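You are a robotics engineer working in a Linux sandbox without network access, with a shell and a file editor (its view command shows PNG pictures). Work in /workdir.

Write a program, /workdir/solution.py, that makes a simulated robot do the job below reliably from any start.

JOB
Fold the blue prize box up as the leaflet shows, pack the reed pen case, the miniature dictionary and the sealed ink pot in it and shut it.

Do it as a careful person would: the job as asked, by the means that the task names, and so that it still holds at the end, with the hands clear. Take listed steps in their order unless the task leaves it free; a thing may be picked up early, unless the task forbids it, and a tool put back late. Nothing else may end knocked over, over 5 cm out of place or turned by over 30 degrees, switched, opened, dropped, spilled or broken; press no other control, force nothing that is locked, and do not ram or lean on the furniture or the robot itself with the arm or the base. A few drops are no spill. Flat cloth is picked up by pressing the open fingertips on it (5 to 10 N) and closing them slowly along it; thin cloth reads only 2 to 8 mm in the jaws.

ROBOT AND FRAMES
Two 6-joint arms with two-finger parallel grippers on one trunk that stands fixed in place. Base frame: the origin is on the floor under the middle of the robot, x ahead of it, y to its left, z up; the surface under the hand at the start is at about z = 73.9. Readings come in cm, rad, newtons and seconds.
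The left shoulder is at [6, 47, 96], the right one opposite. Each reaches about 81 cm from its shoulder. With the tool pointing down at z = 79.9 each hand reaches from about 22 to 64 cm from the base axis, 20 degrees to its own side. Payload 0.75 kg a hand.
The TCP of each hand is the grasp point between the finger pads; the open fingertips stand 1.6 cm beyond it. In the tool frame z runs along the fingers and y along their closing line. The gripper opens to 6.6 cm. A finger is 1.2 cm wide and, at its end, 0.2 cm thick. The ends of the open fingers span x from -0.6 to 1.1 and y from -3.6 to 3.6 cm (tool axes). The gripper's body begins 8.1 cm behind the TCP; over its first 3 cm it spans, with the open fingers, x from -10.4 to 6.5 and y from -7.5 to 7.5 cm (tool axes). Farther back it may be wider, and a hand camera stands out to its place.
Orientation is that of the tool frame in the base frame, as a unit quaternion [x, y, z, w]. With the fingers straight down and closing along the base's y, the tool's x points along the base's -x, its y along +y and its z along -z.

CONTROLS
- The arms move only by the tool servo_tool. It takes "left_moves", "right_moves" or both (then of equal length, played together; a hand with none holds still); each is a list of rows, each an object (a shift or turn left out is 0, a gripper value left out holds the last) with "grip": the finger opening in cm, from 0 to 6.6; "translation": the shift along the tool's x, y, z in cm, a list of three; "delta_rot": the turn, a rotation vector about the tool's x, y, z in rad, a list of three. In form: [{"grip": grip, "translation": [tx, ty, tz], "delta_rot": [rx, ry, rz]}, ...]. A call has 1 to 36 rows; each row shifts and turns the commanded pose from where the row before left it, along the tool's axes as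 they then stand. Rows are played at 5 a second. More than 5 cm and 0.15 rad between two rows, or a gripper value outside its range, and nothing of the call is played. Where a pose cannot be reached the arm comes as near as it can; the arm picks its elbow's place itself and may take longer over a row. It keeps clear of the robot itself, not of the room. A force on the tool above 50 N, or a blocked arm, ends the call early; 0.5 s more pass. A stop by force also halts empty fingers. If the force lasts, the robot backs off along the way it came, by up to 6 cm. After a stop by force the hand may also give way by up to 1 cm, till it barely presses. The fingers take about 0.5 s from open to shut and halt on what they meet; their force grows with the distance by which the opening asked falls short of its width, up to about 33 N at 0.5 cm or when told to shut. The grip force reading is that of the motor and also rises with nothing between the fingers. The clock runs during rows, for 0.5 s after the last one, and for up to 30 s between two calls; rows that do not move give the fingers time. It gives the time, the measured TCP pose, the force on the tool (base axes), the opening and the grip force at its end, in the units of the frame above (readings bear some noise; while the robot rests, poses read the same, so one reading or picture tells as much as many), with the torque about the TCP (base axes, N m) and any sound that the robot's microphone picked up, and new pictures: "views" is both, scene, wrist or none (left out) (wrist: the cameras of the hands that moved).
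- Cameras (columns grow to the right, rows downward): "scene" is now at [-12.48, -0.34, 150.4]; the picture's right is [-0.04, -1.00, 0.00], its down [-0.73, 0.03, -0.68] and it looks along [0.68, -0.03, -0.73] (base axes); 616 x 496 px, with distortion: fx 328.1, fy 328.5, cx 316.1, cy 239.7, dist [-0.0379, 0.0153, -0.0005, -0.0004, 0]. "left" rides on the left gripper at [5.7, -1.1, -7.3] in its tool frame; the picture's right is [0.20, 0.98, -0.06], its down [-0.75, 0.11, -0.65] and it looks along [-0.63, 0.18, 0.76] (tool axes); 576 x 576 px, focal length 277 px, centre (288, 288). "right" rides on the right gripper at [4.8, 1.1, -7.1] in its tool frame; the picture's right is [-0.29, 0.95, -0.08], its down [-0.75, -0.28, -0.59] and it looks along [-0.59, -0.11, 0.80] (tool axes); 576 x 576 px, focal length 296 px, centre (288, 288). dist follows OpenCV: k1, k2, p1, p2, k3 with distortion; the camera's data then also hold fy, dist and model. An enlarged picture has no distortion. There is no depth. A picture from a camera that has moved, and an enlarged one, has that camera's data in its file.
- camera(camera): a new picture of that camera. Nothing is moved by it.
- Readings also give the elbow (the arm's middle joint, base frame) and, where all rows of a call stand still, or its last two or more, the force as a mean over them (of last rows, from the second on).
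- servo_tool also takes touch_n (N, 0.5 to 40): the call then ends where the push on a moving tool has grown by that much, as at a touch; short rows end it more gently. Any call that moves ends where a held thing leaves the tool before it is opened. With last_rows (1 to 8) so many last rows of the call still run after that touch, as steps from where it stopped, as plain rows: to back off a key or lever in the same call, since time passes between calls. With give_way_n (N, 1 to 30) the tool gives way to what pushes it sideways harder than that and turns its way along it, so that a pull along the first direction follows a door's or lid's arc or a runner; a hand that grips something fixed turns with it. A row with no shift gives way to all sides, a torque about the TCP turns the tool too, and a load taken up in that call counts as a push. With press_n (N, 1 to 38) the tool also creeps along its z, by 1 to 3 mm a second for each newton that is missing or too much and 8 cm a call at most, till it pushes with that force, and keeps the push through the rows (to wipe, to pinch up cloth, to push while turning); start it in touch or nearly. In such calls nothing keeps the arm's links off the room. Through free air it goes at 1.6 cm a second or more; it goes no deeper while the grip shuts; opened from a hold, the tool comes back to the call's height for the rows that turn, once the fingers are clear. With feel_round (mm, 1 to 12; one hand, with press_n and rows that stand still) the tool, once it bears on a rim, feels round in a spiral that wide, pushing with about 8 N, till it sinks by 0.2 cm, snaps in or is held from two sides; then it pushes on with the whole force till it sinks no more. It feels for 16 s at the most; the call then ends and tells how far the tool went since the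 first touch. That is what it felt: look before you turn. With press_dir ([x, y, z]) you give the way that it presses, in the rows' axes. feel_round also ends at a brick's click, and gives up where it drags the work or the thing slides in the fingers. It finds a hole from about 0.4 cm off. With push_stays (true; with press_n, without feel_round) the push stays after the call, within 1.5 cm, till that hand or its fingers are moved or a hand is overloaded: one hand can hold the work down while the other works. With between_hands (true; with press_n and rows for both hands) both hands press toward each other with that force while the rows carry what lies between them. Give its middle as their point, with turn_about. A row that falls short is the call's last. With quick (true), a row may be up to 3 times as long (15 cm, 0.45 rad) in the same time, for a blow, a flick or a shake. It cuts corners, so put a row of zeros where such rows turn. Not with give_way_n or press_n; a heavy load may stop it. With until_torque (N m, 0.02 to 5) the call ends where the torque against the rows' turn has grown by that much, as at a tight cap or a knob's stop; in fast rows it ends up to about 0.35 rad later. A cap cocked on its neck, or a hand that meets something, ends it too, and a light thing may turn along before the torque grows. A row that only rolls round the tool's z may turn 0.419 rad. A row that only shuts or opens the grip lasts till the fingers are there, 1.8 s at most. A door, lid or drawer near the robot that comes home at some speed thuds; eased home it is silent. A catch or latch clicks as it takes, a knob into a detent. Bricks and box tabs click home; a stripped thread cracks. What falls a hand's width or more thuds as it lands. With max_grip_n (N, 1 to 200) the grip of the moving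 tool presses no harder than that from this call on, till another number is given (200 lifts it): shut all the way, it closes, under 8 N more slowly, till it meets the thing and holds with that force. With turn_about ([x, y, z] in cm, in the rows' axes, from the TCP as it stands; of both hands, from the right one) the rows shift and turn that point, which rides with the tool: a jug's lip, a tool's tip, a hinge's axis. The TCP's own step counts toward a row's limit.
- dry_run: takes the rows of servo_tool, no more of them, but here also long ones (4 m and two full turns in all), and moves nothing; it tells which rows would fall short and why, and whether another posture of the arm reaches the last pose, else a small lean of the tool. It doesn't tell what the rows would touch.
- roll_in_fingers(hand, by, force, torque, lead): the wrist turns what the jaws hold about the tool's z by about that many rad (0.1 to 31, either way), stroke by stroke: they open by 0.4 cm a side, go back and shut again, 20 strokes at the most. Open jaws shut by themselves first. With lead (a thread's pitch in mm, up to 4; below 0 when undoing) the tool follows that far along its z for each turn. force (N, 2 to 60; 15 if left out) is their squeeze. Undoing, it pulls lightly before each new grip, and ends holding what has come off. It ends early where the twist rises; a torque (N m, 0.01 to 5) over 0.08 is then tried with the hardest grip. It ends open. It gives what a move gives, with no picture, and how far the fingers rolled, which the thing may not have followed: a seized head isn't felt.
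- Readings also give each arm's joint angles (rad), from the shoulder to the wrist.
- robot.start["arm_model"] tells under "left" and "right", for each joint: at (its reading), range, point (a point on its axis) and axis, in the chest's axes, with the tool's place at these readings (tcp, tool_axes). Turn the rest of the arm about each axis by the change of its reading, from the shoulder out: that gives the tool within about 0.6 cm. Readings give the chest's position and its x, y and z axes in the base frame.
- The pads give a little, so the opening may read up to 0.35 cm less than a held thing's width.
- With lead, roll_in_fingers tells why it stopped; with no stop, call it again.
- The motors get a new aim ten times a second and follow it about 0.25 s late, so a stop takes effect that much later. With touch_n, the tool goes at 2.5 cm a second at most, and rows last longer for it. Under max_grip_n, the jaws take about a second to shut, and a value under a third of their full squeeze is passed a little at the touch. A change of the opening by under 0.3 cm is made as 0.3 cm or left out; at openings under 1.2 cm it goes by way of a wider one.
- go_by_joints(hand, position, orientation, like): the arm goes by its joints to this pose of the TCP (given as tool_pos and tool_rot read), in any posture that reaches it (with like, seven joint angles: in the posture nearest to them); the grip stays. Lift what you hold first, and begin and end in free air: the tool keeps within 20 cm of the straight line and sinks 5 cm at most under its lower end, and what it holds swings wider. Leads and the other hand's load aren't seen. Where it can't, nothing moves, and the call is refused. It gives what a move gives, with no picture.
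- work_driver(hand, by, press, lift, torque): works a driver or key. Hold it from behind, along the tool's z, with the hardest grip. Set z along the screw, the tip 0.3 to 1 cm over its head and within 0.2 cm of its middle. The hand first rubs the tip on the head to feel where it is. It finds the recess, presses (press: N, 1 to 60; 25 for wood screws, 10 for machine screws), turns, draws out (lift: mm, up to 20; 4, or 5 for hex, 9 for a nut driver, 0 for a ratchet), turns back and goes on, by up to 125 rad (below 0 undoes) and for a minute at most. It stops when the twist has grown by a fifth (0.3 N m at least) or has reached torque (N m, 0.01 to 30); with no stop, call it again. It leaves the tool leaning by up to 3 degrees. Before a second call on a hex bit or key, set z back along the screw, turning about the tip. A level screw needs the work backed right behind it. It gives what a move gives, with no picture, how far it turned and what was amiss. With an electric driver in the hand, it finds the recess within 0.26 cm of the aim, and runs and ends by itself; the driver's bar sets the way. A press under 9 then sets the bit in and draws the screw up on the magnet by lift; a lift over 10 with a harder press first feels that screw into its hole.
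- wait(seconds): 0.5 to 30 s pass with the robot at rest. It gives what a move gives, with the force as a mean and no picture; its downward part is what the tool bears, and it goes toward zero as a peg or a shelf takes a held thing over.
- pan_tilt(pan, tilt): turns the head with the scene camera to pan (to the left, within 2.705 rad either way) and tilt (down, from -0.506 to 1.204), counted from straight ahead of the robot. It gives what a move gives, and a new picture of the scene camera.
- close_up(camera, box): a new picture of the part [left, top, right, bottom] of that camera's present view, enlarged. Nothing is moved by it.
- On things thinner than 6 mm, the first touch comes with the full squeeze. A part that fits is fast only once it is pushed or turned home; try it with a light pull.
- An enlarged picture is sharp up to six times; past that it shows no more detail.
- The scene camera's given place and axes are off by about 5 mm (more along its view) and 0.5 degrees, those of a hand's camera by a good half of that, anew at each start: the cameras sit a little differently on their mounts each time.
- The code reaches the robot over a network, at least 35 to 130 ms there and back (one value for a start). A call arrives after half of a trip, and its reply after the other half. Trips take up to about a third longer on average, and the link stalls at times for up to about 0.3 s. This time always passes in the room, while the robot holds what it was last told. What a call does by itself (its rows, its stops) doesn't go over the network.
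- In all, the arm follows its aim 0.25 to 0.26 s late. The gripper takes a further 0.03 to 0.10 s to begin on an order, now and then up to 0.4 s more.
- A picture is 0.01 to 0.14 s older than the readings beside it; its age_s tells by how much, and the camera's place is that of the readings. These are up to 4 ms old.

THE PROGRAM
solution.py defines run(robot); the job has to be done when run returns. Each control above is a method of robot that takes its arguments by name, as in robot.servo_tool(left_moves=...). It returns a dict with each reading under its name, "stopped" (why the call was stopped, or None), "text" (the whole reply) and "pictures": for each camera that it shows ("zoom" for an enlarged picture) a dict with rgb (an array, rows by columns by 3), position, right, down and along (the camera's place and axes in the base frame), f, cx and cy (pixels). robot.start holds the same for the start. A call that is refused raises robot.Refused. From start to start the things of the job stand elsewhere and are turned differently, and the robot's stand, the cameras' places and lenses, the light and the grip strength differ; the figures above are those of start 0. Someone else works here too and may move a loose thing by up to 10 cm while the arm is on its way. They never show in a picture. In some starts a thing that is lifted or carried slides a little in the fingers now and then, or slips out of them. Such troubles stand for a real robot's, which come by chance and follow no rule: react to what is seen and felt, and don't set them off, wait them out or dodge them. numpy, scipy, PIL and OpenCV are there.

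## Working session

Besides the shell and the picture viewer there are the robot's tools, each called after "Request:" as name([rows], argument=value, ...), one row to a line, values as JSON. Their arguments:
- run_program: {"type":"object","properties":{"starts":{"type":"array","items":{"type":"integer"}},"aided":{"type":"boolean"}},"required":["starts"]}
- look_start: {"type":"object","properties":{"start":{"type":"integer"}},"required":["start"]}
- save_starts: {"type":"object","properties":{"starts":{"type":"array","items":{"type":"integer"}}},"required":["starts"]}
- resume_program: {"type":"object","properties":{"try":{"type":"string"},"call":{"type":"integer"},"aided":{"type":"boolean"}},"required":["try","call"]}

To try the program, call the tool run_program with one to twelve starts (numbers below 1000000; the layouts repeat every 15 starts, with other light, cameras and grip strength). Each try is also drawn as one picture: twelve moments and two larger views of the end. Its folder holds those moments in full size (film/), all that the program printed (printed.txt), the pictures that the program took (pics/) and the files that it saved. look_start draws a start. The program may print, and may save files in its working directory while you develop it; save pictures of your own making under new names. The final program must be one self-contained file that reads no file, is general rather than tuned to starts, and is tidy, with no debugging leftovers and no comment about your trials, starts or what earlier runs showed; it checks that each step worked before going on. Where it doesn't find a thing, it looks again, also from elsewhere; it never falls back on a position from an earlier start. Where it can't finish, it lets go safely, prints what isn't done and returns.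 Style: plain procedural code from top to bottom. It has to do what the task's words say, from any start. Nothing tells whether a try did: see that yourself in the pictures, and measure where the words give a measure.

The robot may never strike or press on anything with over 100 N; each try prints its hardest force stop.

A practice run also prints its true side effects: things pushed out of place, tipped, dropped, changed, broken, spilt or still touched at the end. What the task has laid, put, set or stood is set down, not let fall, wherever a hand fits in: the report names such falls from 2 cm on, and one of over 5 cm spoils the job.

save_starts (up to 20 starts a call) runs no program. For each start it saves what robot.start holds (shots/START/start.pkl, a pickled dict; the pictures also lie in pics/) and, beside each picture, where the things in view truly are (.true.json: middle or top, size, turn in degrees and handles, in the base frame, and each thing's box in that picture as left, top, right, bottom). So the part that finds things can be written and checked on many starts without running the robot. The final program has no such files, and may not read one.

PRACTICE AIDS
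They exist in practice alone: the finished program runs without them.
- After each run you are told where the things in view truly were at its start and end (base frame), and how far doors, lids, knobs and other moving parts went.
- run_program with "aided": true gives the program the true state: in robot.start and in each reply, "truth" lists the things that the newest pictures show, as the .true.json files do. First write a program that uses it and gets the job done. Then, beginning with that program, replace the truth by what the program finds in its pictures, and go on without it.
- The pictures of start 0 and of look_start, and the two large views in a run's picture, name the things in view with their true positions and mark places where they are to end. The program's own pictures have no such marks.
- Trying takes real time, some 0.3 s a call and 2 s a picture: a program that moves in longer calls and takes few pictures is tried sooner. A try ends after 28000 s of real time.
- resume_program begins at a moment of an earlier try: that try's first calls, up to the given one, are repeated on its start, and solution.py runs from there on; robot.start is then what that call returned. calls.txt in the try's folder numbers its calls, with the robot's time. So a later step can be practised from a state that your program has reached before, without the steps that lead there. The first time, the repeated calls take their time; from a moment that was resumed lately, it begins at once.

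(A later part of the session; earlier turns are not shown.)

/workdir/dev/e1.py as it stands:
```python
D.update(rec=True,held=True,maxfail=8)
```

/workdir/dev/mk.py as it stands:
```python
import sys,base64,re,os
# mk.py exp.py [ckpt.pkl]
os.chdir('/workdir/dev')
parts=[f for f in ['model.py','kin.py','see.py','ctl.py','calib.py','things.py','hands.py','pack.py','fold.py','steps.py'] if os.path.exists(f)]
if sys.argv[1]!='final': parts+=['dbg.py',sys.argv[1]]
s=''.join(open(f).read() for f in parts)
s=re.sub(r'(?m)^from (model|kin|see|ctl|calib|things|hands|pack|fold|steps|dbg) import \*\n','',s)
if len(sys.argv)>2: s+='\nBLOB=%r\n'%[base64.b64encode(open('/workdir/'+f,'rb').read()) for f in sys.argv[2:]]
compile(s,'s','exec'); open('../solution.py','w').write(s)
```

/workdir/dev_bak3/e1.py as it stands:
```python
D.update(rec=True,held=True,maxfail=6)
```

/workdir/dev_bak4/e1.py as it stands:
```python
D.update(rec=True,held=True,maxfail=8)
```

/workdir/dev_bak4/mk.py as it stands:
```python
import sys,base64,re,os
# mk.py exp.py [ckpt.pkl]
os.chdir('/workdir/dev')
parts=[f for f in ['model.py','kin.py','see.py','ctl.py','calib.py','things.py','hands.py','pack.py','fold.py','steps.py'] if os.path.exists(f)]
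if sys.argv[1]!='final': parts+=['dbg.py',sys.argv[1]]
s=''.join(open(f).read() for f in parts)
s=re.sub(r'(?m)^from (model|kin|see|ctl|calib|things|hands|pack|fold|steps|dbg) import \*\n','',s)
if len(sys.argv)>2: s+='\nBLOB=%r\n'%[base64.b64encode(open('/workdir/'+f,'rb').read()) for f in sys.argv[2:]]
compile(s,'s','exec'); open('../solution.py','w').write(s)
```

```bash
cd /workdir && python3 dev/mk.py e1.py && wc -l solution.py && ls runs | tail -20
```

```text
1809 solution.py
058_start23
058_start29
059_start19
060_start19
061_start19
062_start23
063_start17
064_start17
065_start31
065_start35
065_start36
065_start37
065_start39
065_start40
065_start41
065_start42
065_start43
065_start44
066_start35
067_start35
```

Request:
run_program(starts=[45,47,48,49,50,53,54,55,57,59], aided=true)

```text
start 45: the program ran to its end; ended at 216 s after 140 calls; force stops 0; side effects: none; picture: runs/068_start45/film.png
truly, at the start (base frame, cm): blue prize box middle [42.5, -12.3, 74.0], turned 2.0 degrees; reed pen case middle [42.8, 24.4, 75.0], turned -2.0 degrees; blue prize box inside top [42.5, -12.2, 74.2], turned 2.0 degrees; miniature dictionary middle [56.5, -37.8, 75.1], turned -62.0 degrees; sealed ink pot middle [36.2, -35.0, 75.5], turned -133.0 degrees; blue prize box left lid wing middle [32.1, 4.7, 74.0], turned to 0.0 degrees (shut 90.0, open 0.0); blue prize box lid middle [41.9, 4.8, 74.0], turned to -0.0 degrees (shut 90.0, open 0.0); blue prize box lid flap middle [41.7, 12.6, 74.0], turned to 0.0 degrees (shut 90.0, open 0.0); blue prize box left back ear middle [31.4, -3.9, 74.0], turned to 0.0 degrees (shut 90.0, open 0.0); blue prize box back wall middle [42.2, -3.5, 74.0], turned to -0.0 degrees (shut 90.0, open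 0.0); blue prize box left front ear middle [32.0, -21.7, 74.0], turned to -0.0 degrees (shut 90.0, open 0.0); blue prize box inner wall middle [43.0, -26.1, 74.0], turned to 0.0 degrees (shut 90.0, open 0.0); blue prize box wall top middle [42.9, -23.6, 74.0], turned to -0.0 degrees (shut 90.0, open 0.0); blue prize box right lid wing middle [51.7, 5.4, 74.0], turned to 0.0 degrees (shut 90.0, open 0.0); blue prize box front wall middle [42.8, -21.2, 74.0], turned to -0.0 degrees (shut 90.0, open 0.0); blue prize box left side middle [31.7, -12.7, 74.0], turned to 0.0 degrees (shut 90.0, open 0.0)
truly, at the end (base frame, cm): blue prize box middle [40.9, -11.2, 74.0], turned 2.0 degrees; reed pen case middle [42.8, 30.4, 75.0], turned -1.0 degrees; blue prize box inside top [40.9, -11.0, 74.2], turned 2.0 degrees; miniature dictionary middle [56.5, -37.8, 75.1], turned -62.0 degrees; sealed ink pot middle [39.4, -41.8, 75.5], turned -133.0 degrees; blue prize box lid flap middle [40.2, 13.8, 74.0], turned to 0.0 degrees (shut 90.0, open 0.0); blue prize box inner wall middle [41.4, -25.0, 74.0], turned to -0.0 degrees (shut 90.0, open 0.0); blue prize box wall top middle [41.3, -22.5, 74.0], turned to -0.0 degrees (shut 90.0, open 0.0); blue prize box left front ear middle [30.4, -20.6, 74.0], turned to 0.0 degrees (shut 90.0, open 0.0); blue prize box front wall middle [41.2, -20.0, 74.0], turned to 0.0 degrees (shut 90.0, open 0.0); blue prize box lid middle [40.4, 5.9, 74.0], turned to 0.0 degrees (shut 90.0, open 0.0); blue prize box left lid wing middle [30.6, 5.9, 74.0], turned to 0.0 degrees (shut 90.0, open 0.0); blue prize box right lid wing middle [50.2, 6.5, 74.0], turned to 0.0 degrees (shut 90.0, open 0.0); blue prize box left side middle [30.1, -11.5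, 74.0], turned to 0.0 degrees (shut 90.0, open 0.0); blue prize box right front ear middle [52.0, -19.9, 74.0], turned to 0.0 degrees (shut 90.0, open 0.0); blue prize box back wall middle [40.7, -2.4, 74.0], turned to -0.0 degrees (shut 90.0, open 0.0)
truly, parts that move: blue prize box left lid wing turns from 90 (shut) to 0 (open) degrees: 0 at the start, 0 to 0 on the way, 0 at the end; blue prize box lid turns from 90 (shut) to 0 (open) degrees: -0 at the start, -0 to -0 on the way, 0 at the end; blue prize box lid flap turns from 90 (shut) to 0 (open) degrees: 0 at the start, 0 to 0 on the way, 0 at the end; blue prize box left back ear turns from 90 (shut) to 0 (open) degrees: 0 at the start, 0 to 0 on the way, 0 at the end; blue prize box back wall turns from 90 (shut) to 0 (open) degrees: -0 at the start, -0 to -0 on the way, -0 at the end; blue prize box left front ear turns from 90 (shut) to 0 (open) degrees: -0 at the start, -0 to -0 on the way, 0 at the end; blue prize box inner wall turns from 90 (shut) to 0 (open) degrees: 0 at the start, 0 to 0 on the way, -0 at the end; blue prize box wall top turns from 90 (shut) to 0 (open) degrees: -0 at the start, -0 to -0 on the way, -0 at the end
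make room sealed ink pot: stopped in row 2 (right hand): the held thing left the tool; the commanded pose is now the measured one
make room sealed ink pot: it is no longer there
failed slide_box  91
failed slide_box  103
failed slide_box  112
failed slide_box  121
failed slide_box  130
failed slide_box  139

start 47: the program ran to its end; ended at 659 s after 360 calls; force stops 6, the hardest at 54 N; side effects: prize front is still touched; picture: runs/068_start47/film.png
truly, at the start (base frame, cm): blue prize box middle [44.9, -3.7, 73.3], turned -10.0 degrees; reed pen case middle [47.9, 38.5, 74.3], turned 14.0 degrees; blue prize box inside top [44.9, -3.5, 73.5], turned -10.0 degrees; miniature dictionary middle [58.4, -27.9, 74.6], turned -91.0 degrees; sealed ink pot middle [38.2, -31.2, 74.9], turned -74.0 degrees; blue prize box left lid wing middle [38.2, 15.1, 73.3], turned to 0.0 degrees (shut 90.0, open 0.0); blue prize box inner wall middle [42.5, -17.2, 73.3], turned to 0.0 degrees (shut 90.0, open 0.0); blue prize box lid middle [47.8, 13.2, 73.3], turned to -0.0 degrees (shut 90.0, open 0.0); blue prize box left back ear middle [35.7, 6.8, 73.3], turned to 0.0 degrees (shut 90.0, open 0.0); blue prize box wall top middle [42.9, -14.8, 73.3], turned to -0.0 degrees (shut 90.0, open 0.0); blue prize box lid flap middle [49.2, 20.9, 73.3], turned to 0.0 degrees (shut 90.0, open 0.0); blue prize box back wall middle [46.4, 5.0, 73.3], turned to -0.0 degrees (shut 90.0, open 0.0); blue prize box front wall middle [43.3, -12.4, 73.3], turned to -0.0 degrees (shut 90.0, open 0.0); blue prize box right front ear middle [53.9, -14.5, 73.3], turned to -0.0 degrees (shut 90.0, open 0.0); blue prize box left front ear middle [32.6, -10.7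, 73.3], turned to -0.0 degrees (shut 90.0, open 0.0); blue prize box left side middle [34.2, -1.8, 73.3], turned to 0.0 degrees (shut 90.0, open 0.0)
truly, at the end (base frame, cm): blue prize box middle [39.6, -8.0, 73.4], turned -1.0 degrees; reed pen case middle [47.9, 38.5, 74.3], turned 14.0 degrees; blue prize box inside top [39.6, -7.8, 73.5], turned -1.0 degrees; miniature dictionary middle [52.1, -36.4, 74.6], turned -90.0 degrees; sealed ink pot middle [42.1, -37.4, 74.9], turned -90.0 degrees; blue prize box wall top middle [39.3, -19.3, 73.4], turned to 1.9 degrees (shut 90.0, open 0.0); blue prize box inner wall middle [39.3, -21.6, 74.2], turned to 20.8 degrees (shut 90.0, open 0.0); blue prize box front wall middle [39.4, -16.8, 73.3], turned to -0.0 degrees (shut 90.0, open 0.0); blue prize box right front ear middle [45.5, -14.6, 75.7], turned to 86.2 degrees (shut 90.0, open 0.0); blue prize box left front ear middle [33.1, -14.5, 75.8], turned to 82.9 degrees (shut 90.0, open 0.0); blue prize box lid flap middle [40.1, 17.0, 73.4], turned to 0.5 degrees (shut 90.0, open 0.0); blue prize box right side middle [48.4, -8.2, 75.5], turned to 86.1 degrees (shut 90.0, open 0.0); blue prize box left side middle [30.6, -7.8, 75.5], turned to 82.1 degrees (shut 90.0, open 0.0); blue prize box lid middle [40.0, 9.1, 73.3], turned to 0.0 degrees (shut 90.0, open 0.0); blue prize box left lid wing middle [30.2, 9.6, 73.4], turned to 0.1 degrees (shut 90.0, open 0.0); blue prize box right back ear middle [46.1, -1.6, 75.6], turned to 85.2 degrees (shut 90.0, open 0.0)
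truly, parts that move: blue prize box left lid wing turns from 90 (shut) to 0 (open) degrees: 0 at the start, 0 to 0.1 on the way, 0.1 at the end; blue prize box inner wall turns from 90 (shut) to 0 (open) degrees: 0 at the start, 0 to 31.9 on the way, 20.8 at the end; blue prize box lid turns from 90 (shut) to 0 (open) degrees: -0 at the start, -0.2 to 0.3 on the way, 0 at the end; blue prize box left back ear turns from 90 (shut) to 0 (open) degrees: 0 at the start, -27.3 to 146.8 on the way, 85.3 at the end; blue prize box wall top turns from 90 (shut) to 0 (open) degrees: -0 at the start, -0 to 15.3 on the way, 1.9 at the end; blue prize box lid flap turns from 90 (shut) to 0 (open) degrees: 0 at the start, 0 to 0.5 on the way, 0.5 at the end; blue prize box back wall turns from 90 (shut) to 0 (open) degrees: -0 at the start, -1.1 to 0.7 on the way, 0 at the end; blue prize box front wall turns from 90 (shut) to 0 (open) degrees: -0 at the start, -6.3 to 0.3 on the way, -0 at the end
failed slide_box  77
start fold near: stopped in row 4 (right hand): the force on the tool passed its limit at 50 N (the readings are from after the stop); the commanded pose is now the measured one
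fold ear far be: stopped in row 6 (left hand): the arm was blocked; the commanded pose is now the measured one
slide box: stopped in row 4 (left hand): the force on the tool passed its limit at 50 N (the readings are from after the stop); the commanded pose is now the measured one
fold ear far be: stopped in row 6 (right hand): the force on the tool passed its limit at 50 N (the readings are from after the stop); the commanded pose is now the measured one
slide box: stopped in row 5 (left hand): the force on the tool passed its limit at 50 N (the readings are from after the stop); the commanded pose is now the measured one
start fold top: stopped in row 5 (right hand): the force on the tool passed its limit at 50 N (the readings are from after the stop); the commanded pose is now the measured one

start 48: the program ran to its end; ended at 1242 s after 640 calls; force stops 0; side effects: none; picture: runs/068_start48/film.png
truly, at the start (base frame, cm): blue prize box middle [44.5, -13.6, 74.5], turned 8.0 degrees; reed pen case middle [46.8, 25.6, 75.5], turned 26.0 degrees; blue prize box inside top [44.4, -13.4, 74.7], turned 8.0 degrees; miniature dictionary middle [60.0, -43.0, 75.7], turned -70.0 degrees; sealed ink pot middle [43.0, -34.9, 76.1], turned -120.0 degrees; blue prize box left lid wing middle [32.3, 2.2, 74.5], turned to 0.0 degrees (shut 90.0, open 0.0); blue prize box lid middle [42.0, 3.3, 74.5], turned to -0.0 degrees (shut 90.0, open 0.0); blue prize box lid flap middle [40.9, 11.1, 74.5], turned to 0.0 degrees (shut 90.0, open 0.0); blue prize box left back ear middle [32.5, -6.5, 74.5], turned to 0.0 degrees (shut 90.0, open 0.0); blue prize box back wall middle [43.2, -4.9, 74.5], turned to -0.0 degrees (shut 90.0, open 0.0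); blue prize box right lid wing middle [51.7, 5.0, 74.5], turned to 0.0 degrees (shut 90.0, open 0.0); blue prize box left side middle [33.8, -15.2, 74.5], turned to 0.0 degrees (shut 90.0, open 0.0); blue prize box right back ear middle [53.9, -3.4, 74.5], turned to 0.0 degrees (shut 90.0, open 0.0); blue prize box left front ear middle [35.1, -24.1, 74.5], turned to -0.0 degrees (shut 90.0, open 0.0); blue prize box inner wall middle [46.4, -27.2, 74.5], turned to 0.0 degrees (shut 90.0, open 0.0); blue prize box wall top middle [46.1, -24.8, 74.5], turned to -0.0 degrees (shut 90.0, open 0.0)
truly, at the end (base frame, cm): blue prize box middle [38.7, -6.1, 74.5], turned 2.0 degrees; reed pen case middle [39.1, -1.3, 75.8], turned 2.0 degrees; blue prize box wall top middle [38.9, -12.4, 78.9], turned to 79.7 degrees (shut 90.0, open 0.0); blue prize box left front ear middle [33.0, -12.6, 76.7], turned to 89.5 degrees (shut 90.0, open 0.0); blue prize box front wall middle [38.9, -12.7, 76.7], turned to 89.4 degrees (shut 90.0, open 0.0); blue prize box inner wall middle [38.9, -12.0, 76.8], turned to 99.2 degrees (shut 90.0, open 0.0); blue prize box lid flap middle [38.9, -11.6, 77.2], turned to 86.9 degrees (shut 90.0, open 0.0); blue prize box left side middle [30.0, -6.4, 76.7], turned to 89.8 degrees (shut 90.0, open 0.0); blue prize box left lid wing middle [30.6, -5.9, 77.3], turned to 95.5 degrees (shut 90.0, open 0.0); blue prize box lid middle [38.7, -5.3, 78.9], turned to 92.5 degrees (shut 90.0, open 0.0)
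truly, parts that move: blue prize box left lid wing turns from 90 (shut) to 0 (open) degrees: 0 at the start, 0 to 163.2 on the way, 95.5 at the end; blue prize box lid turns from 90 (shut) to 0 (open) degrees: -0 at the start, -0.2 to 92.5 on the way, 92.5 at the end; blue prize box lid flap turns from 90 (shut) to 0 (open) degrees: 0 at the start, 0 to 115 on the way, 86.9 at the end; blue prize box left back ear turns from 90 (shut) to 0 (open) degrees: 0 at the start, -41.3 to 148.3 on the way, 89.4 at the end; blue prize box back wall turns from 90 (shut) to 0 (open) degrees: -0 at the start, -0.5 to 90.6 on the way, 87.3 at the end; blue prize box right lid wing turns from 90 (shut) to 0 (open) degrees: 0 at the start, 0 to 167.6 on the way, 88.4 at the end; blue prize box left side turns from 90 (shut) to 0 (open) degrees: 0 at the start, 0 to 149.7 on the way, 89.8 at the end; blue prize box right back ear turns from 90 (shut) to 0 (open) degrees: 0 at the start, -23.3 to 147.9 on the way, 89.3 at the end
failed roll_front  288
failed roll_front  311
pack miniature dictionary: it is no longer there
pack miniature dictionary: the grip has missed
The box is folded, packed and shut.

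start 49: the program ran to its end; ended at 180 s after 120 calls; force stops 0; side effects: none; picture: runs/068_start49/film.png
truly, at the start (base frame, cm): blue prize box middle [43.6, -11.6, 74.1], turned 26.0 degrees; reed pen case middle [57.6, 34.8, 75.0], turned 16.0 degrees; blue prize box inside top [43.5, -11.5, 74.2], turned 26.0 degrees; miniature dictionary middle [52.2, -32.3, 75.3], turned -94.0 degrees; sealed ink pot middle [42.1, -37.6, 75.4], turned -116.0 degrees; blue prize box inner wall middle [49.6, -24.0, 74.1], turned to 0.0 degrees (shut 90.0, open 0.0); blue prize box wall top middle [48.5, -21.8, 74.1], turned to -0.0 degrees (shut 90.0, open 0.0); blue prize box left front ear middle [37.8, -24.5, 74.1], turned to -0.0 degrees (shut 90.0, open 0.0); blue prize box front wall middle [47.4, -19.6, 74.1], turned to -0.0 degrees (shut 90.0, open 0.0); blue prize box left lid wing middle [27.2, -0.2, 74.1], turned to 0.0 degrees (shut 90.0, open 0.0); blue prize box lid middle [36.2, 3.8, 74.1], turned to -0.0 degrees (shut 90.0, open 0.0); blue prize box lid flap middle [32.7, 10.8, 74.1], turned to 0.0 degrees (shut 90.0, open 0.0); blue prize box left back ear middle [30.1, -8.5, 74.1], turned to 0.0 degrees (shut 90.0, open 0.0); blue prize box back wall middle [39.8, -3.7, 74.1], turned to -0.0 degrees (shut 90.0, open 0.0); blue prize box left side middle [33.9, -16.4, 74.1], turned to 0.0 degrees (shut 90.0, open 0.0); blue prize box right front ear middle [57.3, -15.1, 74.1], turned to -0.0 degrees (shut 90.0, open 0.0)
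truly, at the end (base frame, cm): blue prize box middle [43.1, -11.2, 74.1], turned 22.0 degrees; reed pen case middle [57.6, 34.8, 75.0], turned 16.0 degrees; blue prize box inside top [43.0, -11.0, 74.2], turned 22.0 degrees; miniature dictionary middle [53.0, -36.2, 75.3], turned -90.0 degrees; sealed ink pot middle [42.1, -37.6, 75.4], turned -116.0 degrees; blue prize box left front ear middle [36.6, -23.7, 74.1], turned to 0.0 degrees (shut 90.0, open 0.0); blue prize box inner wall middle [48.3, -23.9, 74.1], turned to -0.0 degrees (shut 90.0, open 0.0); blue prize box left side middle [33.1, -15.3, 74.1], turned to 0.0 degrees (shut 90.0, open 0.0); blue prize box wall top middle [47.4, -21.6, 74.1], turned to -0.0 degrees (shut 90.0, open 0.0); blue prize box front wall middle [46.5, -19.3, 74.1], turned to 0.0 degrees (shut 90.0, open 0.0); blue prize box lid flap middle [33.6, 11.9, 74.1], turned to 0.0 degrees (shut 90.0, open 0.0); blue prize box left back ear middle [29.8, -7.2, 74.1], turned to 0.0 degrees (shut 90.0, open 0.0)
truly, parts that move: blue prize box inner wall turns from 90 (shut) to 0 (open) degrees: 0 at the start, 0 to 0 on the way, -0 at the end; blue prize box wall top turns from 90 (shut) to 0 (open) degrees: -0 at the start, -0 to -0 on the way, -0 at the end; blue prize box left front ear turns from 90 (shut) to 0 (open) degrees: -0 at the start, -0 to -0 on the way, 0 at the end; blue prize box front wall turns from 90 (shut) to 0 (open) degrees: -0 at the start, -0 to -0 on the way, 0 at the end; blue prize box left lid wing turns from 90 (shut) to 0 (open) degrees: 0 at the start, 0 to 0 on the way, 0 at the end; blue prize box lid turns from 90 (shut) to 0 (open) degrees: -0 at the start, -0 to -0 on the way, 0 at the end; blue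 prize box lid flap turns from 90 (shut) to 0 (open) degrees: 0 at the start, 0 to 0 on the way, 0 at the end; blue prize box left back ear turns from 90 (shut) to 0 (open) degrees: 0 at the start, 0 to 0 on the way, 0 at the end
failed slide_box  64
failed slide_box  75
failed slide_box  86
failed slide_box  97
failed slide_box  108
failed slide_box  119
Could not slide box. Not done: set up, fold sides, fold front, fold lid, pack things, shut box

start 50: the program ran to its end; ended at 1004 s after 403 calls; force stops 0; side effects: none; picture: runs/068_start50/film.png
truly, at the start (base frame, cm): blue prize box middle [46.7, -11.1, 74.7], turned 5.0 degrees; reed pen case middle [50.6, 27.3, 75.7], turned -39.0 degrees; blue prize box inside top [46.7, -10.9, 74.9], turned 5.0 degrees; miniature dictionary middle [51.7, -36.5, 75.8], turned -123.0 degrees; sealed ink pot middle [39.5, -40.1, 76.2], turned -124.0 degrees; blue prize box left lid wing middle [35.3, 5.4, 74.7], turned to 0.0 degrees (shut 90.0, open 0.0); blue prize box left back ear middle [35.1, -3.3, 74.7], turned to 0.0 degrees (shut 90.0, open 0.0); blue prize box inner wall middle [47.9, -24.8, 74.7], turned to 0.0 degrees (shut 90.0, open 0.0); blue prize box wall top middle [47.7, -22.3, 74.7], turned to -0.0 degrees (shut 90.0, open 0.0); blue prize box left front ear middle [36.7, -21.1, 74.7], turned to -0.0 degrees (shut 90.0, open 0.0); blue prize box front wall middle [47.5, -19.9, 74.7], turned to -0.0 degrees (shut 90.0, open 0.0); blue prize box lid middle [45.1, 6.0, 74.7], turned to -0.0 degrees (shut 90.0, open 0.0); blue prize box back wall middle [45.9, -2.3, 74.7], turned to -0.0 degrees (shut 90.0, open 0.0); blue prize box lid flap middle [44.4, 13.8, 74.7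], turned to 0.0 degrees (shut 90.0, open 0.0); blue prize box left side middle [35.9, -12.1, 74.7], turned to 0.0 degrees (shut 90.0, open 0.0); blue prize box right front ear middle [58.3, -19.1, 74.7], turned to -0.0 degrees (shut 90.0, open 0.0)
truly, at the end (base frame, cm): blue prize box middle [39.7, -9.9, 74.7], turned -3.0 degrees; reed pen case middle [50.6, 27.3, 75.7], turned -39.0 degrees; blue prize box inside top [39.7, -9.7, 74.9], turned -3.0 degrees; miniature dictionary middle [51.7, -36.5, 75.8], turned -123.0 degrees; sealed ink pot middle [39.5, -40.1, 76.2], turned -124.0 degrees; blue prize box wall top middle [39.3, -19.1, 78.5], turned to 36.3 degrees (shut 90.0, open 0.0); blue prize box inner wall middle [39.4, -17.1, 79.4], turned to 76.7 degrees (shut 90.0, open 0.0); blue prize box left front ear middle [33.4, -16.1, 77.0], turned to 85.5 degrees (shut 90.0, open 0.0); blue prize box front wall middle [39.3, -17.8, 76.5], turned to 52.7 degrees (shut 90.0, open 0.0); blue prize box right front ear middle [45.5, -16.7, 77.1], turned to 86.1 degrees (shut 90.0, open 0.0); blue prize box lid flap middle [40.9, 15.1, 74.8], turned to 0.4 degrees (shut 90.0, open 0.0); blue prize box left side middle [31.0, -9.5, 76.9], turned to 87.7 degrees (shut 90.0, open 0.0); blue prize box right side middle [48.5, -10.3, 76.9], turned to 86.0 degrees (shut 90.0, open 0.0); blue prize box left lid wing middle [30.7, 8.0, 74.7], turned to 0.0 degrees (shut 90.0, open 0.0)
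truly, parts that move: blue prize box left lid wing turns from 90 (shut) to 0 (open) degrees: 0 at the start, 0 to 0 on the way, 0 at the end; blue prize box left back ear turns from 90 (shut) to 0 (open) degrees: 0 at the start, -30.8 to 144.8 on the way, 82.9 at the end; blue prize box inner wall turns from 90 (shut) to 0 (open) degrees: 0 at the start, 0 to 132.4 on the way, 76.7 at the end; blue prize box wall top turns from 90 (shut) to 0 (open) degrees: -0 at the start, -0 to 68 on the way, 36.3 at the end; blue prize box left front ear turns from 90 (shut) to 0 (open) degrees: -0 at the start, -30.8 to 146.7 on the way, 85.5 at the end; blue prize box front wall turns from 90 (shut) to 0 (open) degrees: -0 at the start, -0.1 to 91.6 on the way, 52.7 at the end; blue prize box lid turns from 90 (shut) to 0 (open) degrees: -0 at the start, -0.1 to 0.2 on the way, 0 at the end; blue prize box back wall turns from 90 (shut) to 0 (open) degrees: -0 at the start, -0.5 to 1.7 on the way, -0 at the end
failed start_fold far 125
failed roll_front  274
failed roll_front  298
failed roll_front  324
failed roll_front  350
failed roll_front  376
failed roll_front  402
Could not roll front. Not done: fold front, fold lid, pack things, shut box

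start 53: the program ran to its end; ended at 206 s after 130 calls; force stops 0; side effects: none; picture: runs/068_start53/film.png
truly, at the start (base frame, cm): blue prize box middle [47.6, -10.0, 73.1], turned 17.0 degrees; reed pen case middle [47.5, 34.0, 74.1], turned -17.0 degrees; blue prize box inside top [47.5, -9.8, 73.3], turned 17.0 degrees; miniature dictionary middle [66.7, -18.4, 74.4], turned -54.0 degrees; sealed ink pot middle [54.6, -28.8, 74.6], turned -79.0 degrees; blue prize box lid flap middle [40.5, 14.0, 73.1], turned to 0.0 degrees (shut 90.0, open 0.0); blue prize box left lid wing middle [33.2, 3.9, 73.1], turned to 0.0 degrees (shut 90.0, open 0.0); blue prize box lid middle [42.7, 6.4, 73.1], turned to -0.0 degrees (shut 90.0, open 0.0); blue prize box left side middle [37.2, -13.1, 73.1], turned to 0.0 degrees (shut 90.0, open 0.0); blue prize box left back ear middle [34.7, -4.7, 73.1], turned to 0.0 degrees (shut 90.0, open 0.0); blue prize box back wall middle [45.1, -1.5, 73.1], turned to -0.0 degrees (shut 90.0, open 0.0); blue prize box right lid wing middle [52.0, 9.5, 73.1], turned to 0.0 degrees (shut 90.0, open 0.0); blue prize box left front ear middle [39.8, -21.7, 73.1], turned to -0.0 degrees (shut 90.0, open 0.0); blue prize box front wall middle [50.1, -18.4, 73.1], turned to -0.0 degrees (shut 90.0, open 0.0); blue prize box right back ear middle [55.4, 1.5, 73.1], turned to 0.0 degrees (shut 90.0, open 0.0); blue prize box wall top middle [50.8, -20.8, 73.1], turned to -0.0 degrees (shut 90.0, open 0.0)
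truly, at the end (base frame, cm): blue prize box middle [41.5, -9.6, 73.2], turned 5.0 degrees; reed pen case middle [47.5, 34.0, 74.1], turned -17.0 degrees; blue prize box inside top [41.5, -9.5, 73.3], turned 5.0 degrees; miniature dictionary middle [51.6, -36.8, 74.4], turned -90.0 degrees; sealed ink pot middle [41.8, -37.4, 74.6], turned -90.0 degrees; blue prize box left front ear middle [31.6, -19.6, 73.2], turned to 0.0 degrees (shut 90.0, open 0.0); blue prize box inner wall middle [42.8, -23.3, 73.2], turned to 0.0 degrees (shut 90.0, open 0.0); blue prize box wall top middle [42.5, -20.9, 73.2], turned to 0.0 degrees (shut 90.0, open 0.0); blue prize box front wall middle [42.3, -18.4, 73.2], turned to 0.0 degrees (shut 90.0, open 0.0); blue prize box lid flap middle [39.2, 15.2, 73.2], turned to 0.0 degrees (shut 90.0, open 0.0); blue prize box left side middle [30.7, -10.6, 73.2], turned to 0.0 degrees (shut 90.0, open 0.0); blue prize box right front ear middle [53.1, -17.6, 73.2], turned to 0.0 degrees (shut 90.0, open 0.0); wooden spindle middle [52.0, -76.0, 81.5], turned -116.0 degrees; blue prize box left lid wing middle [30.1, 6.8, 73.2], turned to 0.0 degrees (shut 90.0, open 0.0)
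truly, parts that move: blue prize box lid flap turns from 90 (shut) to 0 (open) degrees: 0 at the start, 0 to 0 on the way, 0 at the end; blue prize box left lid wing turns from 90 (shut) to 0 (open) degrees: 0 at the start, 0 to 0 on the way, 0 at the end; blue prize box lid turns from 90 (shut) to 0 (open) degrees: -0 at the start, -0 to -0 on the way, 0 at the end; blue prize box left side turns from 90 (shut) to 0 (open) degrees: 0 at the start, 0 to 0 on the way, 0 at the end; blue prize box left back ear turns from 90 (shut) to 0 (open) degrees: 0 at the start, 0 to 0 on the way, 0 at the end; blue prize box back wall turns from 90 (shut) to 0 (open) degrees: -0 at the start, -0 to -0 on the way, -0 at the end; blue prize box right lid wing turns from 90 (shut) to 0 (open) degrees: 0 at the start, 0 to 0 on the way, 0 at the end; blue prize box left front ear turns from 90 (shut) to 0 (open) degrees: -0 at the start, -0 to -0 on the way, 0 at the end
failed slide_box  84
failed slide_box  93
failed slide_box  102
failed slide_box  111
failed slide_box  120
failed slide_box  129
Could not slide box. Not done: set up, fold sides, fold front, fold lid, pack things, shut box

start 54: the program ran to its end; ended at 116 s after 128 calls; force stops 0; side effects: none; picture: runs/068_start54/film.png
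truly, at the start (base frame, cm): blue prize box middle [49.0, -7.7, 74.9], turned 4.0 degrees; reed pen case middle [56.9, 27.8, 75.9], turned -32.0 degrees; blue prize box inside top [48.9, -7.5, 75.1], turned 4.0 degrees; miniature dictionary middle [56.7, -33.8, 76.1], turned -91.0 degrees; sealed ink pot middle [30.9, -35.5, 76.4], turned -85.0 degrees; blue prize box left lid wing middle [37.9, 8.9, 74.9], turned to 0.0 degrees (shut 90.0, open 0.0); blue prize box left back ear middle [37.5, 0.2, 74.9], turned to 0.0 degrees (shut 90.0, open 0.0); blue prize box lid middle [47.7, 9.4, 74.9], turned to -0.0 degrees (shut 90.0, open 0.0); blue prize box back wall middle [48.3, 1.1, 74.9], turned to -0.0 degrees (shut 90.0, open 0.0); blue prize box left side middle [38.2, -8.5, 74.9], turned to 0.0 degrees (shut 90.0, open 0.0); blue prize box lid flap middle [47.1, 17.2, 74.9], turned to 0.0 degrees (shut 90.0, open 0.0); blue prize box right lid wing middle [57.4, 10.4, 74.9], turned to 0.0 degrees (shut 90.0, open 0.0); blue prize box left front ear middle [38.8, -17.5, 74.9], turned to -0.0 degrees (shut 90.0, open 0.0); blue prize box right back ear middle [59.1, 1.8, 74.9], turned to 0.0 degrees (shut 90.0, open 0.0); blue prize box front wall middle [49.6, -16.5, 74.9], turned to -0.0 degrees (shut 90.0, open 0.0); blue prize box inner wall middle [50.0, -21.4, 74.9], turned to 0.0 degrees (shut 90.0, open 0.0)
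truly, at the end (base frame, cm): blue prize box middle [49.0, -7.7, 74.9], turned 4.0 degrees; reed pen case middle [56.9, 27.8, 75.9], turned -32.0 degrees; blue prize box inside top [48.9, -7.5, 75.1], turned 4.0 degrees; miniature dictionary middle [56.7, -33.8, 76.1], turned -91.0 degrees; sealed ink pot middle [30.9, -35.5, 76.4], turned -85.0 degrees; blue prize box left front ear middle [38.8, -17.5, 74.9], turned to -0.0 degrees (shut 90.0, open 0.0); blue prize box inner wall middle [50.0, -21.4, 74.9], turned to 0.0 degrees (shut 90.0, open 0.0); blue prize box lid flap middle [47.1, 17.2, 74.9], turned to 0.0 degrees (shut 90.0, open 0.0); blue prize box wall top middle [49.8, -19.0, 74.9], turned to -0.0 degrees (shut 90.0, open 0.0); blue prize box front wall middle [49.6, -16.5, 74.9], turned to -0.0 degrees (shut 90.0, open 0.0); blue prize box left lid wing middle [37.9, 8.9, 74.9], turned to 0.0 degrees (shut 90.0, open 0.0); blue prize box left side middle [38.2, -8.5, 74.9], turned to 0.0 degrees (shut 90.0, open 0.0)
truly, parts that move: blue prize box left lid wing turns from 90 (shut) to 0 (open) degrees: 0 at the start, 0 to 0 on the way, 0 at the end; blue prize box left back ear turns from 90 (shut) to 0 (open) degrees: 0 at the start, 0 to 0 on the way, 0 at the end; blue prize box lid turns from 90 (shut) to 0 (open) degrees: -0 at the start, -0 to -0 on the way, -0 at the end; blue prize box back wall turns from 90 (shut) to 0 (open) degrees: -0 at the start, -0 to -0 on the way, -0 at the end; blue prize box left side turns from 90 (shut) to 0 (open) degrees: 0 at the start, 0 to 0 on the way, 0 at the end; blue prize box lid flap turns from 90 (shut) to 0 (open) degrees: 0 at the start, 0 to 0 on the way, 0 at the end; blue prize box right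 lid wing turns from 90 (shut) to 0 (open) degrees: 0 at the start, 0 to 0 on the way, 0 at the end; blue prize box left front ear turns from 90 (shut) to 0 (open) degrees: -0 at the start, -0 to -0 on the way, -0 at the end
failed find_things case dictionary pot 47
failed find_things case dictionary pot 63
failed find_things case dictionary pot 79
failed find_things case dictionary pot 95
failed find_things case dictionary pot 111
failed find_things case dictionary pot 127
Could not find things reed pen case miniature dictionary sealed ink pot. Not done: set up, fold sides, fold front, fold lid, pack things, shut box

start 55: the program ran to its end; ended at 1049 s after 442 calls; force stops 0; side effects: none; picture: runs/068_start55/film.png
truly, at the start (base frame, cm): blue prize box middle [42.3, -16.5, 74.7], turned -9.0 degrees; reed pen case middle [52.0, 20.1, 75.7], turned -10.0 degrees; blue prize box inside top [42.3, -16.4, 74.9], turned -9.0 degrees; miniature dictionary middle [60.5, -35.7, 75.9], turned -59.0 degrees; sealed ink pot middle [34.9, -35.3, 76.2], turned -122.0 degrees; blue prize box inner wall middle [40.2, -30.1, 74.7], turned to 0.0 degrees (shut 90.0, open 0.0); blue prize box wall top middle [40.6, -27.7, 74.7], turned to -0.0 degrees (shut 90.0, open 0.0); blue prize box front wall middle [40.9, -25.2, 74.7], turned to -0.0 degrees (shut 90.0, open 0.0); blue prize box left lid wing middle [35.3, 2.2, 74.7], turned to 0.0 degrees (shut 90.0, open 0.0); blue prize box left back ear middle [33.0, -6.2, 74.7], turned to 0.0 degrees (shut 90.0, open 0.0); blue prize box right front ear middle [51.6, -27.1, 74.7], turned to -0.0 degrees (shut 90.0, open 0.0); blue prize box left front ear middle [30.2, -23.8, 74.7], turned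 to -0.0 degrees (shut 90.0, open 0.0); blue prize box left side middle [31.6, -14.9, 74.7], turned to 0.0 degrees (shut 90.0, open 0.0); blue prize box lid middle [44.9, 0.4, 74.7], turned to -0.0 degrees (shut 90.0, open 0.0); blue prize box back wall middle [43.7, -7.8, 74.7], turned to -0.0 degrees (shut 90.0, open 0.0); blue prize box right side middle [53.0, -18.2, 74.7], turned to 0.0 degrees (shut 90.0, open 0.0)
truly, at the end (base frame, cm): blue prize box middle [39.1, -3.1, 74.8], turned -5.0 degrees; reed pen case middle [51.5, 31.1, 75.7], turned 0.0 degrees; blue prize box inside top [39.1, -2.9, 74.9], turned -5.0 degrees; miniature dictionary middle [60.5, -35.7, 75.9], turned -59.0 degrees; sealed ink pot middle [41.2, -37.2, 76.2], turned -180.0 degrees; blue prize box lid flap middle [41.3, 21.8, 74.8], turned to 0.0 degrees (shut 90.0, open 0.0); blue prize box wall top middle [38.3, -12.3, 78.5], turned to 31.9 degrees (shut 90.0, open 0.0); blue prize box inner wall middle [38.5, -10.3, 79.3], turned to 82.6 degrees (shut 90.0, open 0.0); blue prize box lid middle [40.6, 14.0, 74.8], turned to -0.0 degrees (shut 90.0, open 0.0); blue prize box front wall middle [38.4, -11.0, 76.5], turned to 53.2 degrees (shut 90.0, open 0.0); blue prize box left lid wing middle [30.8, 15.1, 74.8], turned to 0.0 degrees (shut 90.0, open 0.0); blue prize box left front ear middle [32.5, -9.0, 77.0], turned to 86.5 degrees (shut 90.0, open 0.0); blue prize box right front ear middle [44.7, -10.0, 77.2], turned to 87.4 degrees (shut 90.0, open 0.0); blue prize box right lid wing middle [50.4, 13.4, 74.8], turned to 0.2 degrees (shut 90.0, open 0.0); blue prize box back wall middle [39.9, 5.7, 74.8], turned to -0.0 degrees (shut 90.0, open 0.0); blue prize box left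 back ear middle [33.4, 3.9, 77.0], turned to 85.8 degrees (shut 90.0, open 0.0)
truly, parts that move: blue prize box inner wall turns from 90 (shut) to 0 (open) degrees: 0 at the start, 0 to 137.7 on the way, 82.6 at the end; blue prize box wall top turns from 90 (shut) to 0 (open) degrees: -0 at the start, -0 to 61.2 on the way, 31.9 at the end; blue prize box front wall turns from 90 (shut) to 0 (open) degrees: -0 at the start, -0.1 to 92.6 on the way, 53.2 at the end; blue prize box left lid wing turns from 90 (shut) to 0 (open) degrees: 0 at the start, 0 to 0 on the way, 0 at the end; blue prize box left back ear turns from 90 (shut) to 0 (open) degrees: 0 at the start, -27.9 to 146.9 on the way, 85.8 at the end; blue prize box right front ear turns from 90 (shut) to 0 (open) degrees: -0 at the start, -14.4 to 150.3 on the way, 87.4 at the end; blue prize box left front ear turns from 90 (shut) to 0 (open) degrees: -0 at the start, -27.9 to 147.8 on the way, 86.5 at the end; blue prize box left side turns from 90 (shut) to 0 (open) degrees: 0 at the start, 0 to 146.5 on the way, 87.1 at the end
failed start_fold near 127
failed start_fold far 173
failed roll_front  320
failed roll_front  342
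failed roll_front  366
failed roll_front  389
failed roll_front  415
failed roll_front  441

start 57: the program ran to its end; ended at 772 s after 379 calls; force stops 4, the hardest at 50 N; side effects: none; picture: runs/068_start57/film.png
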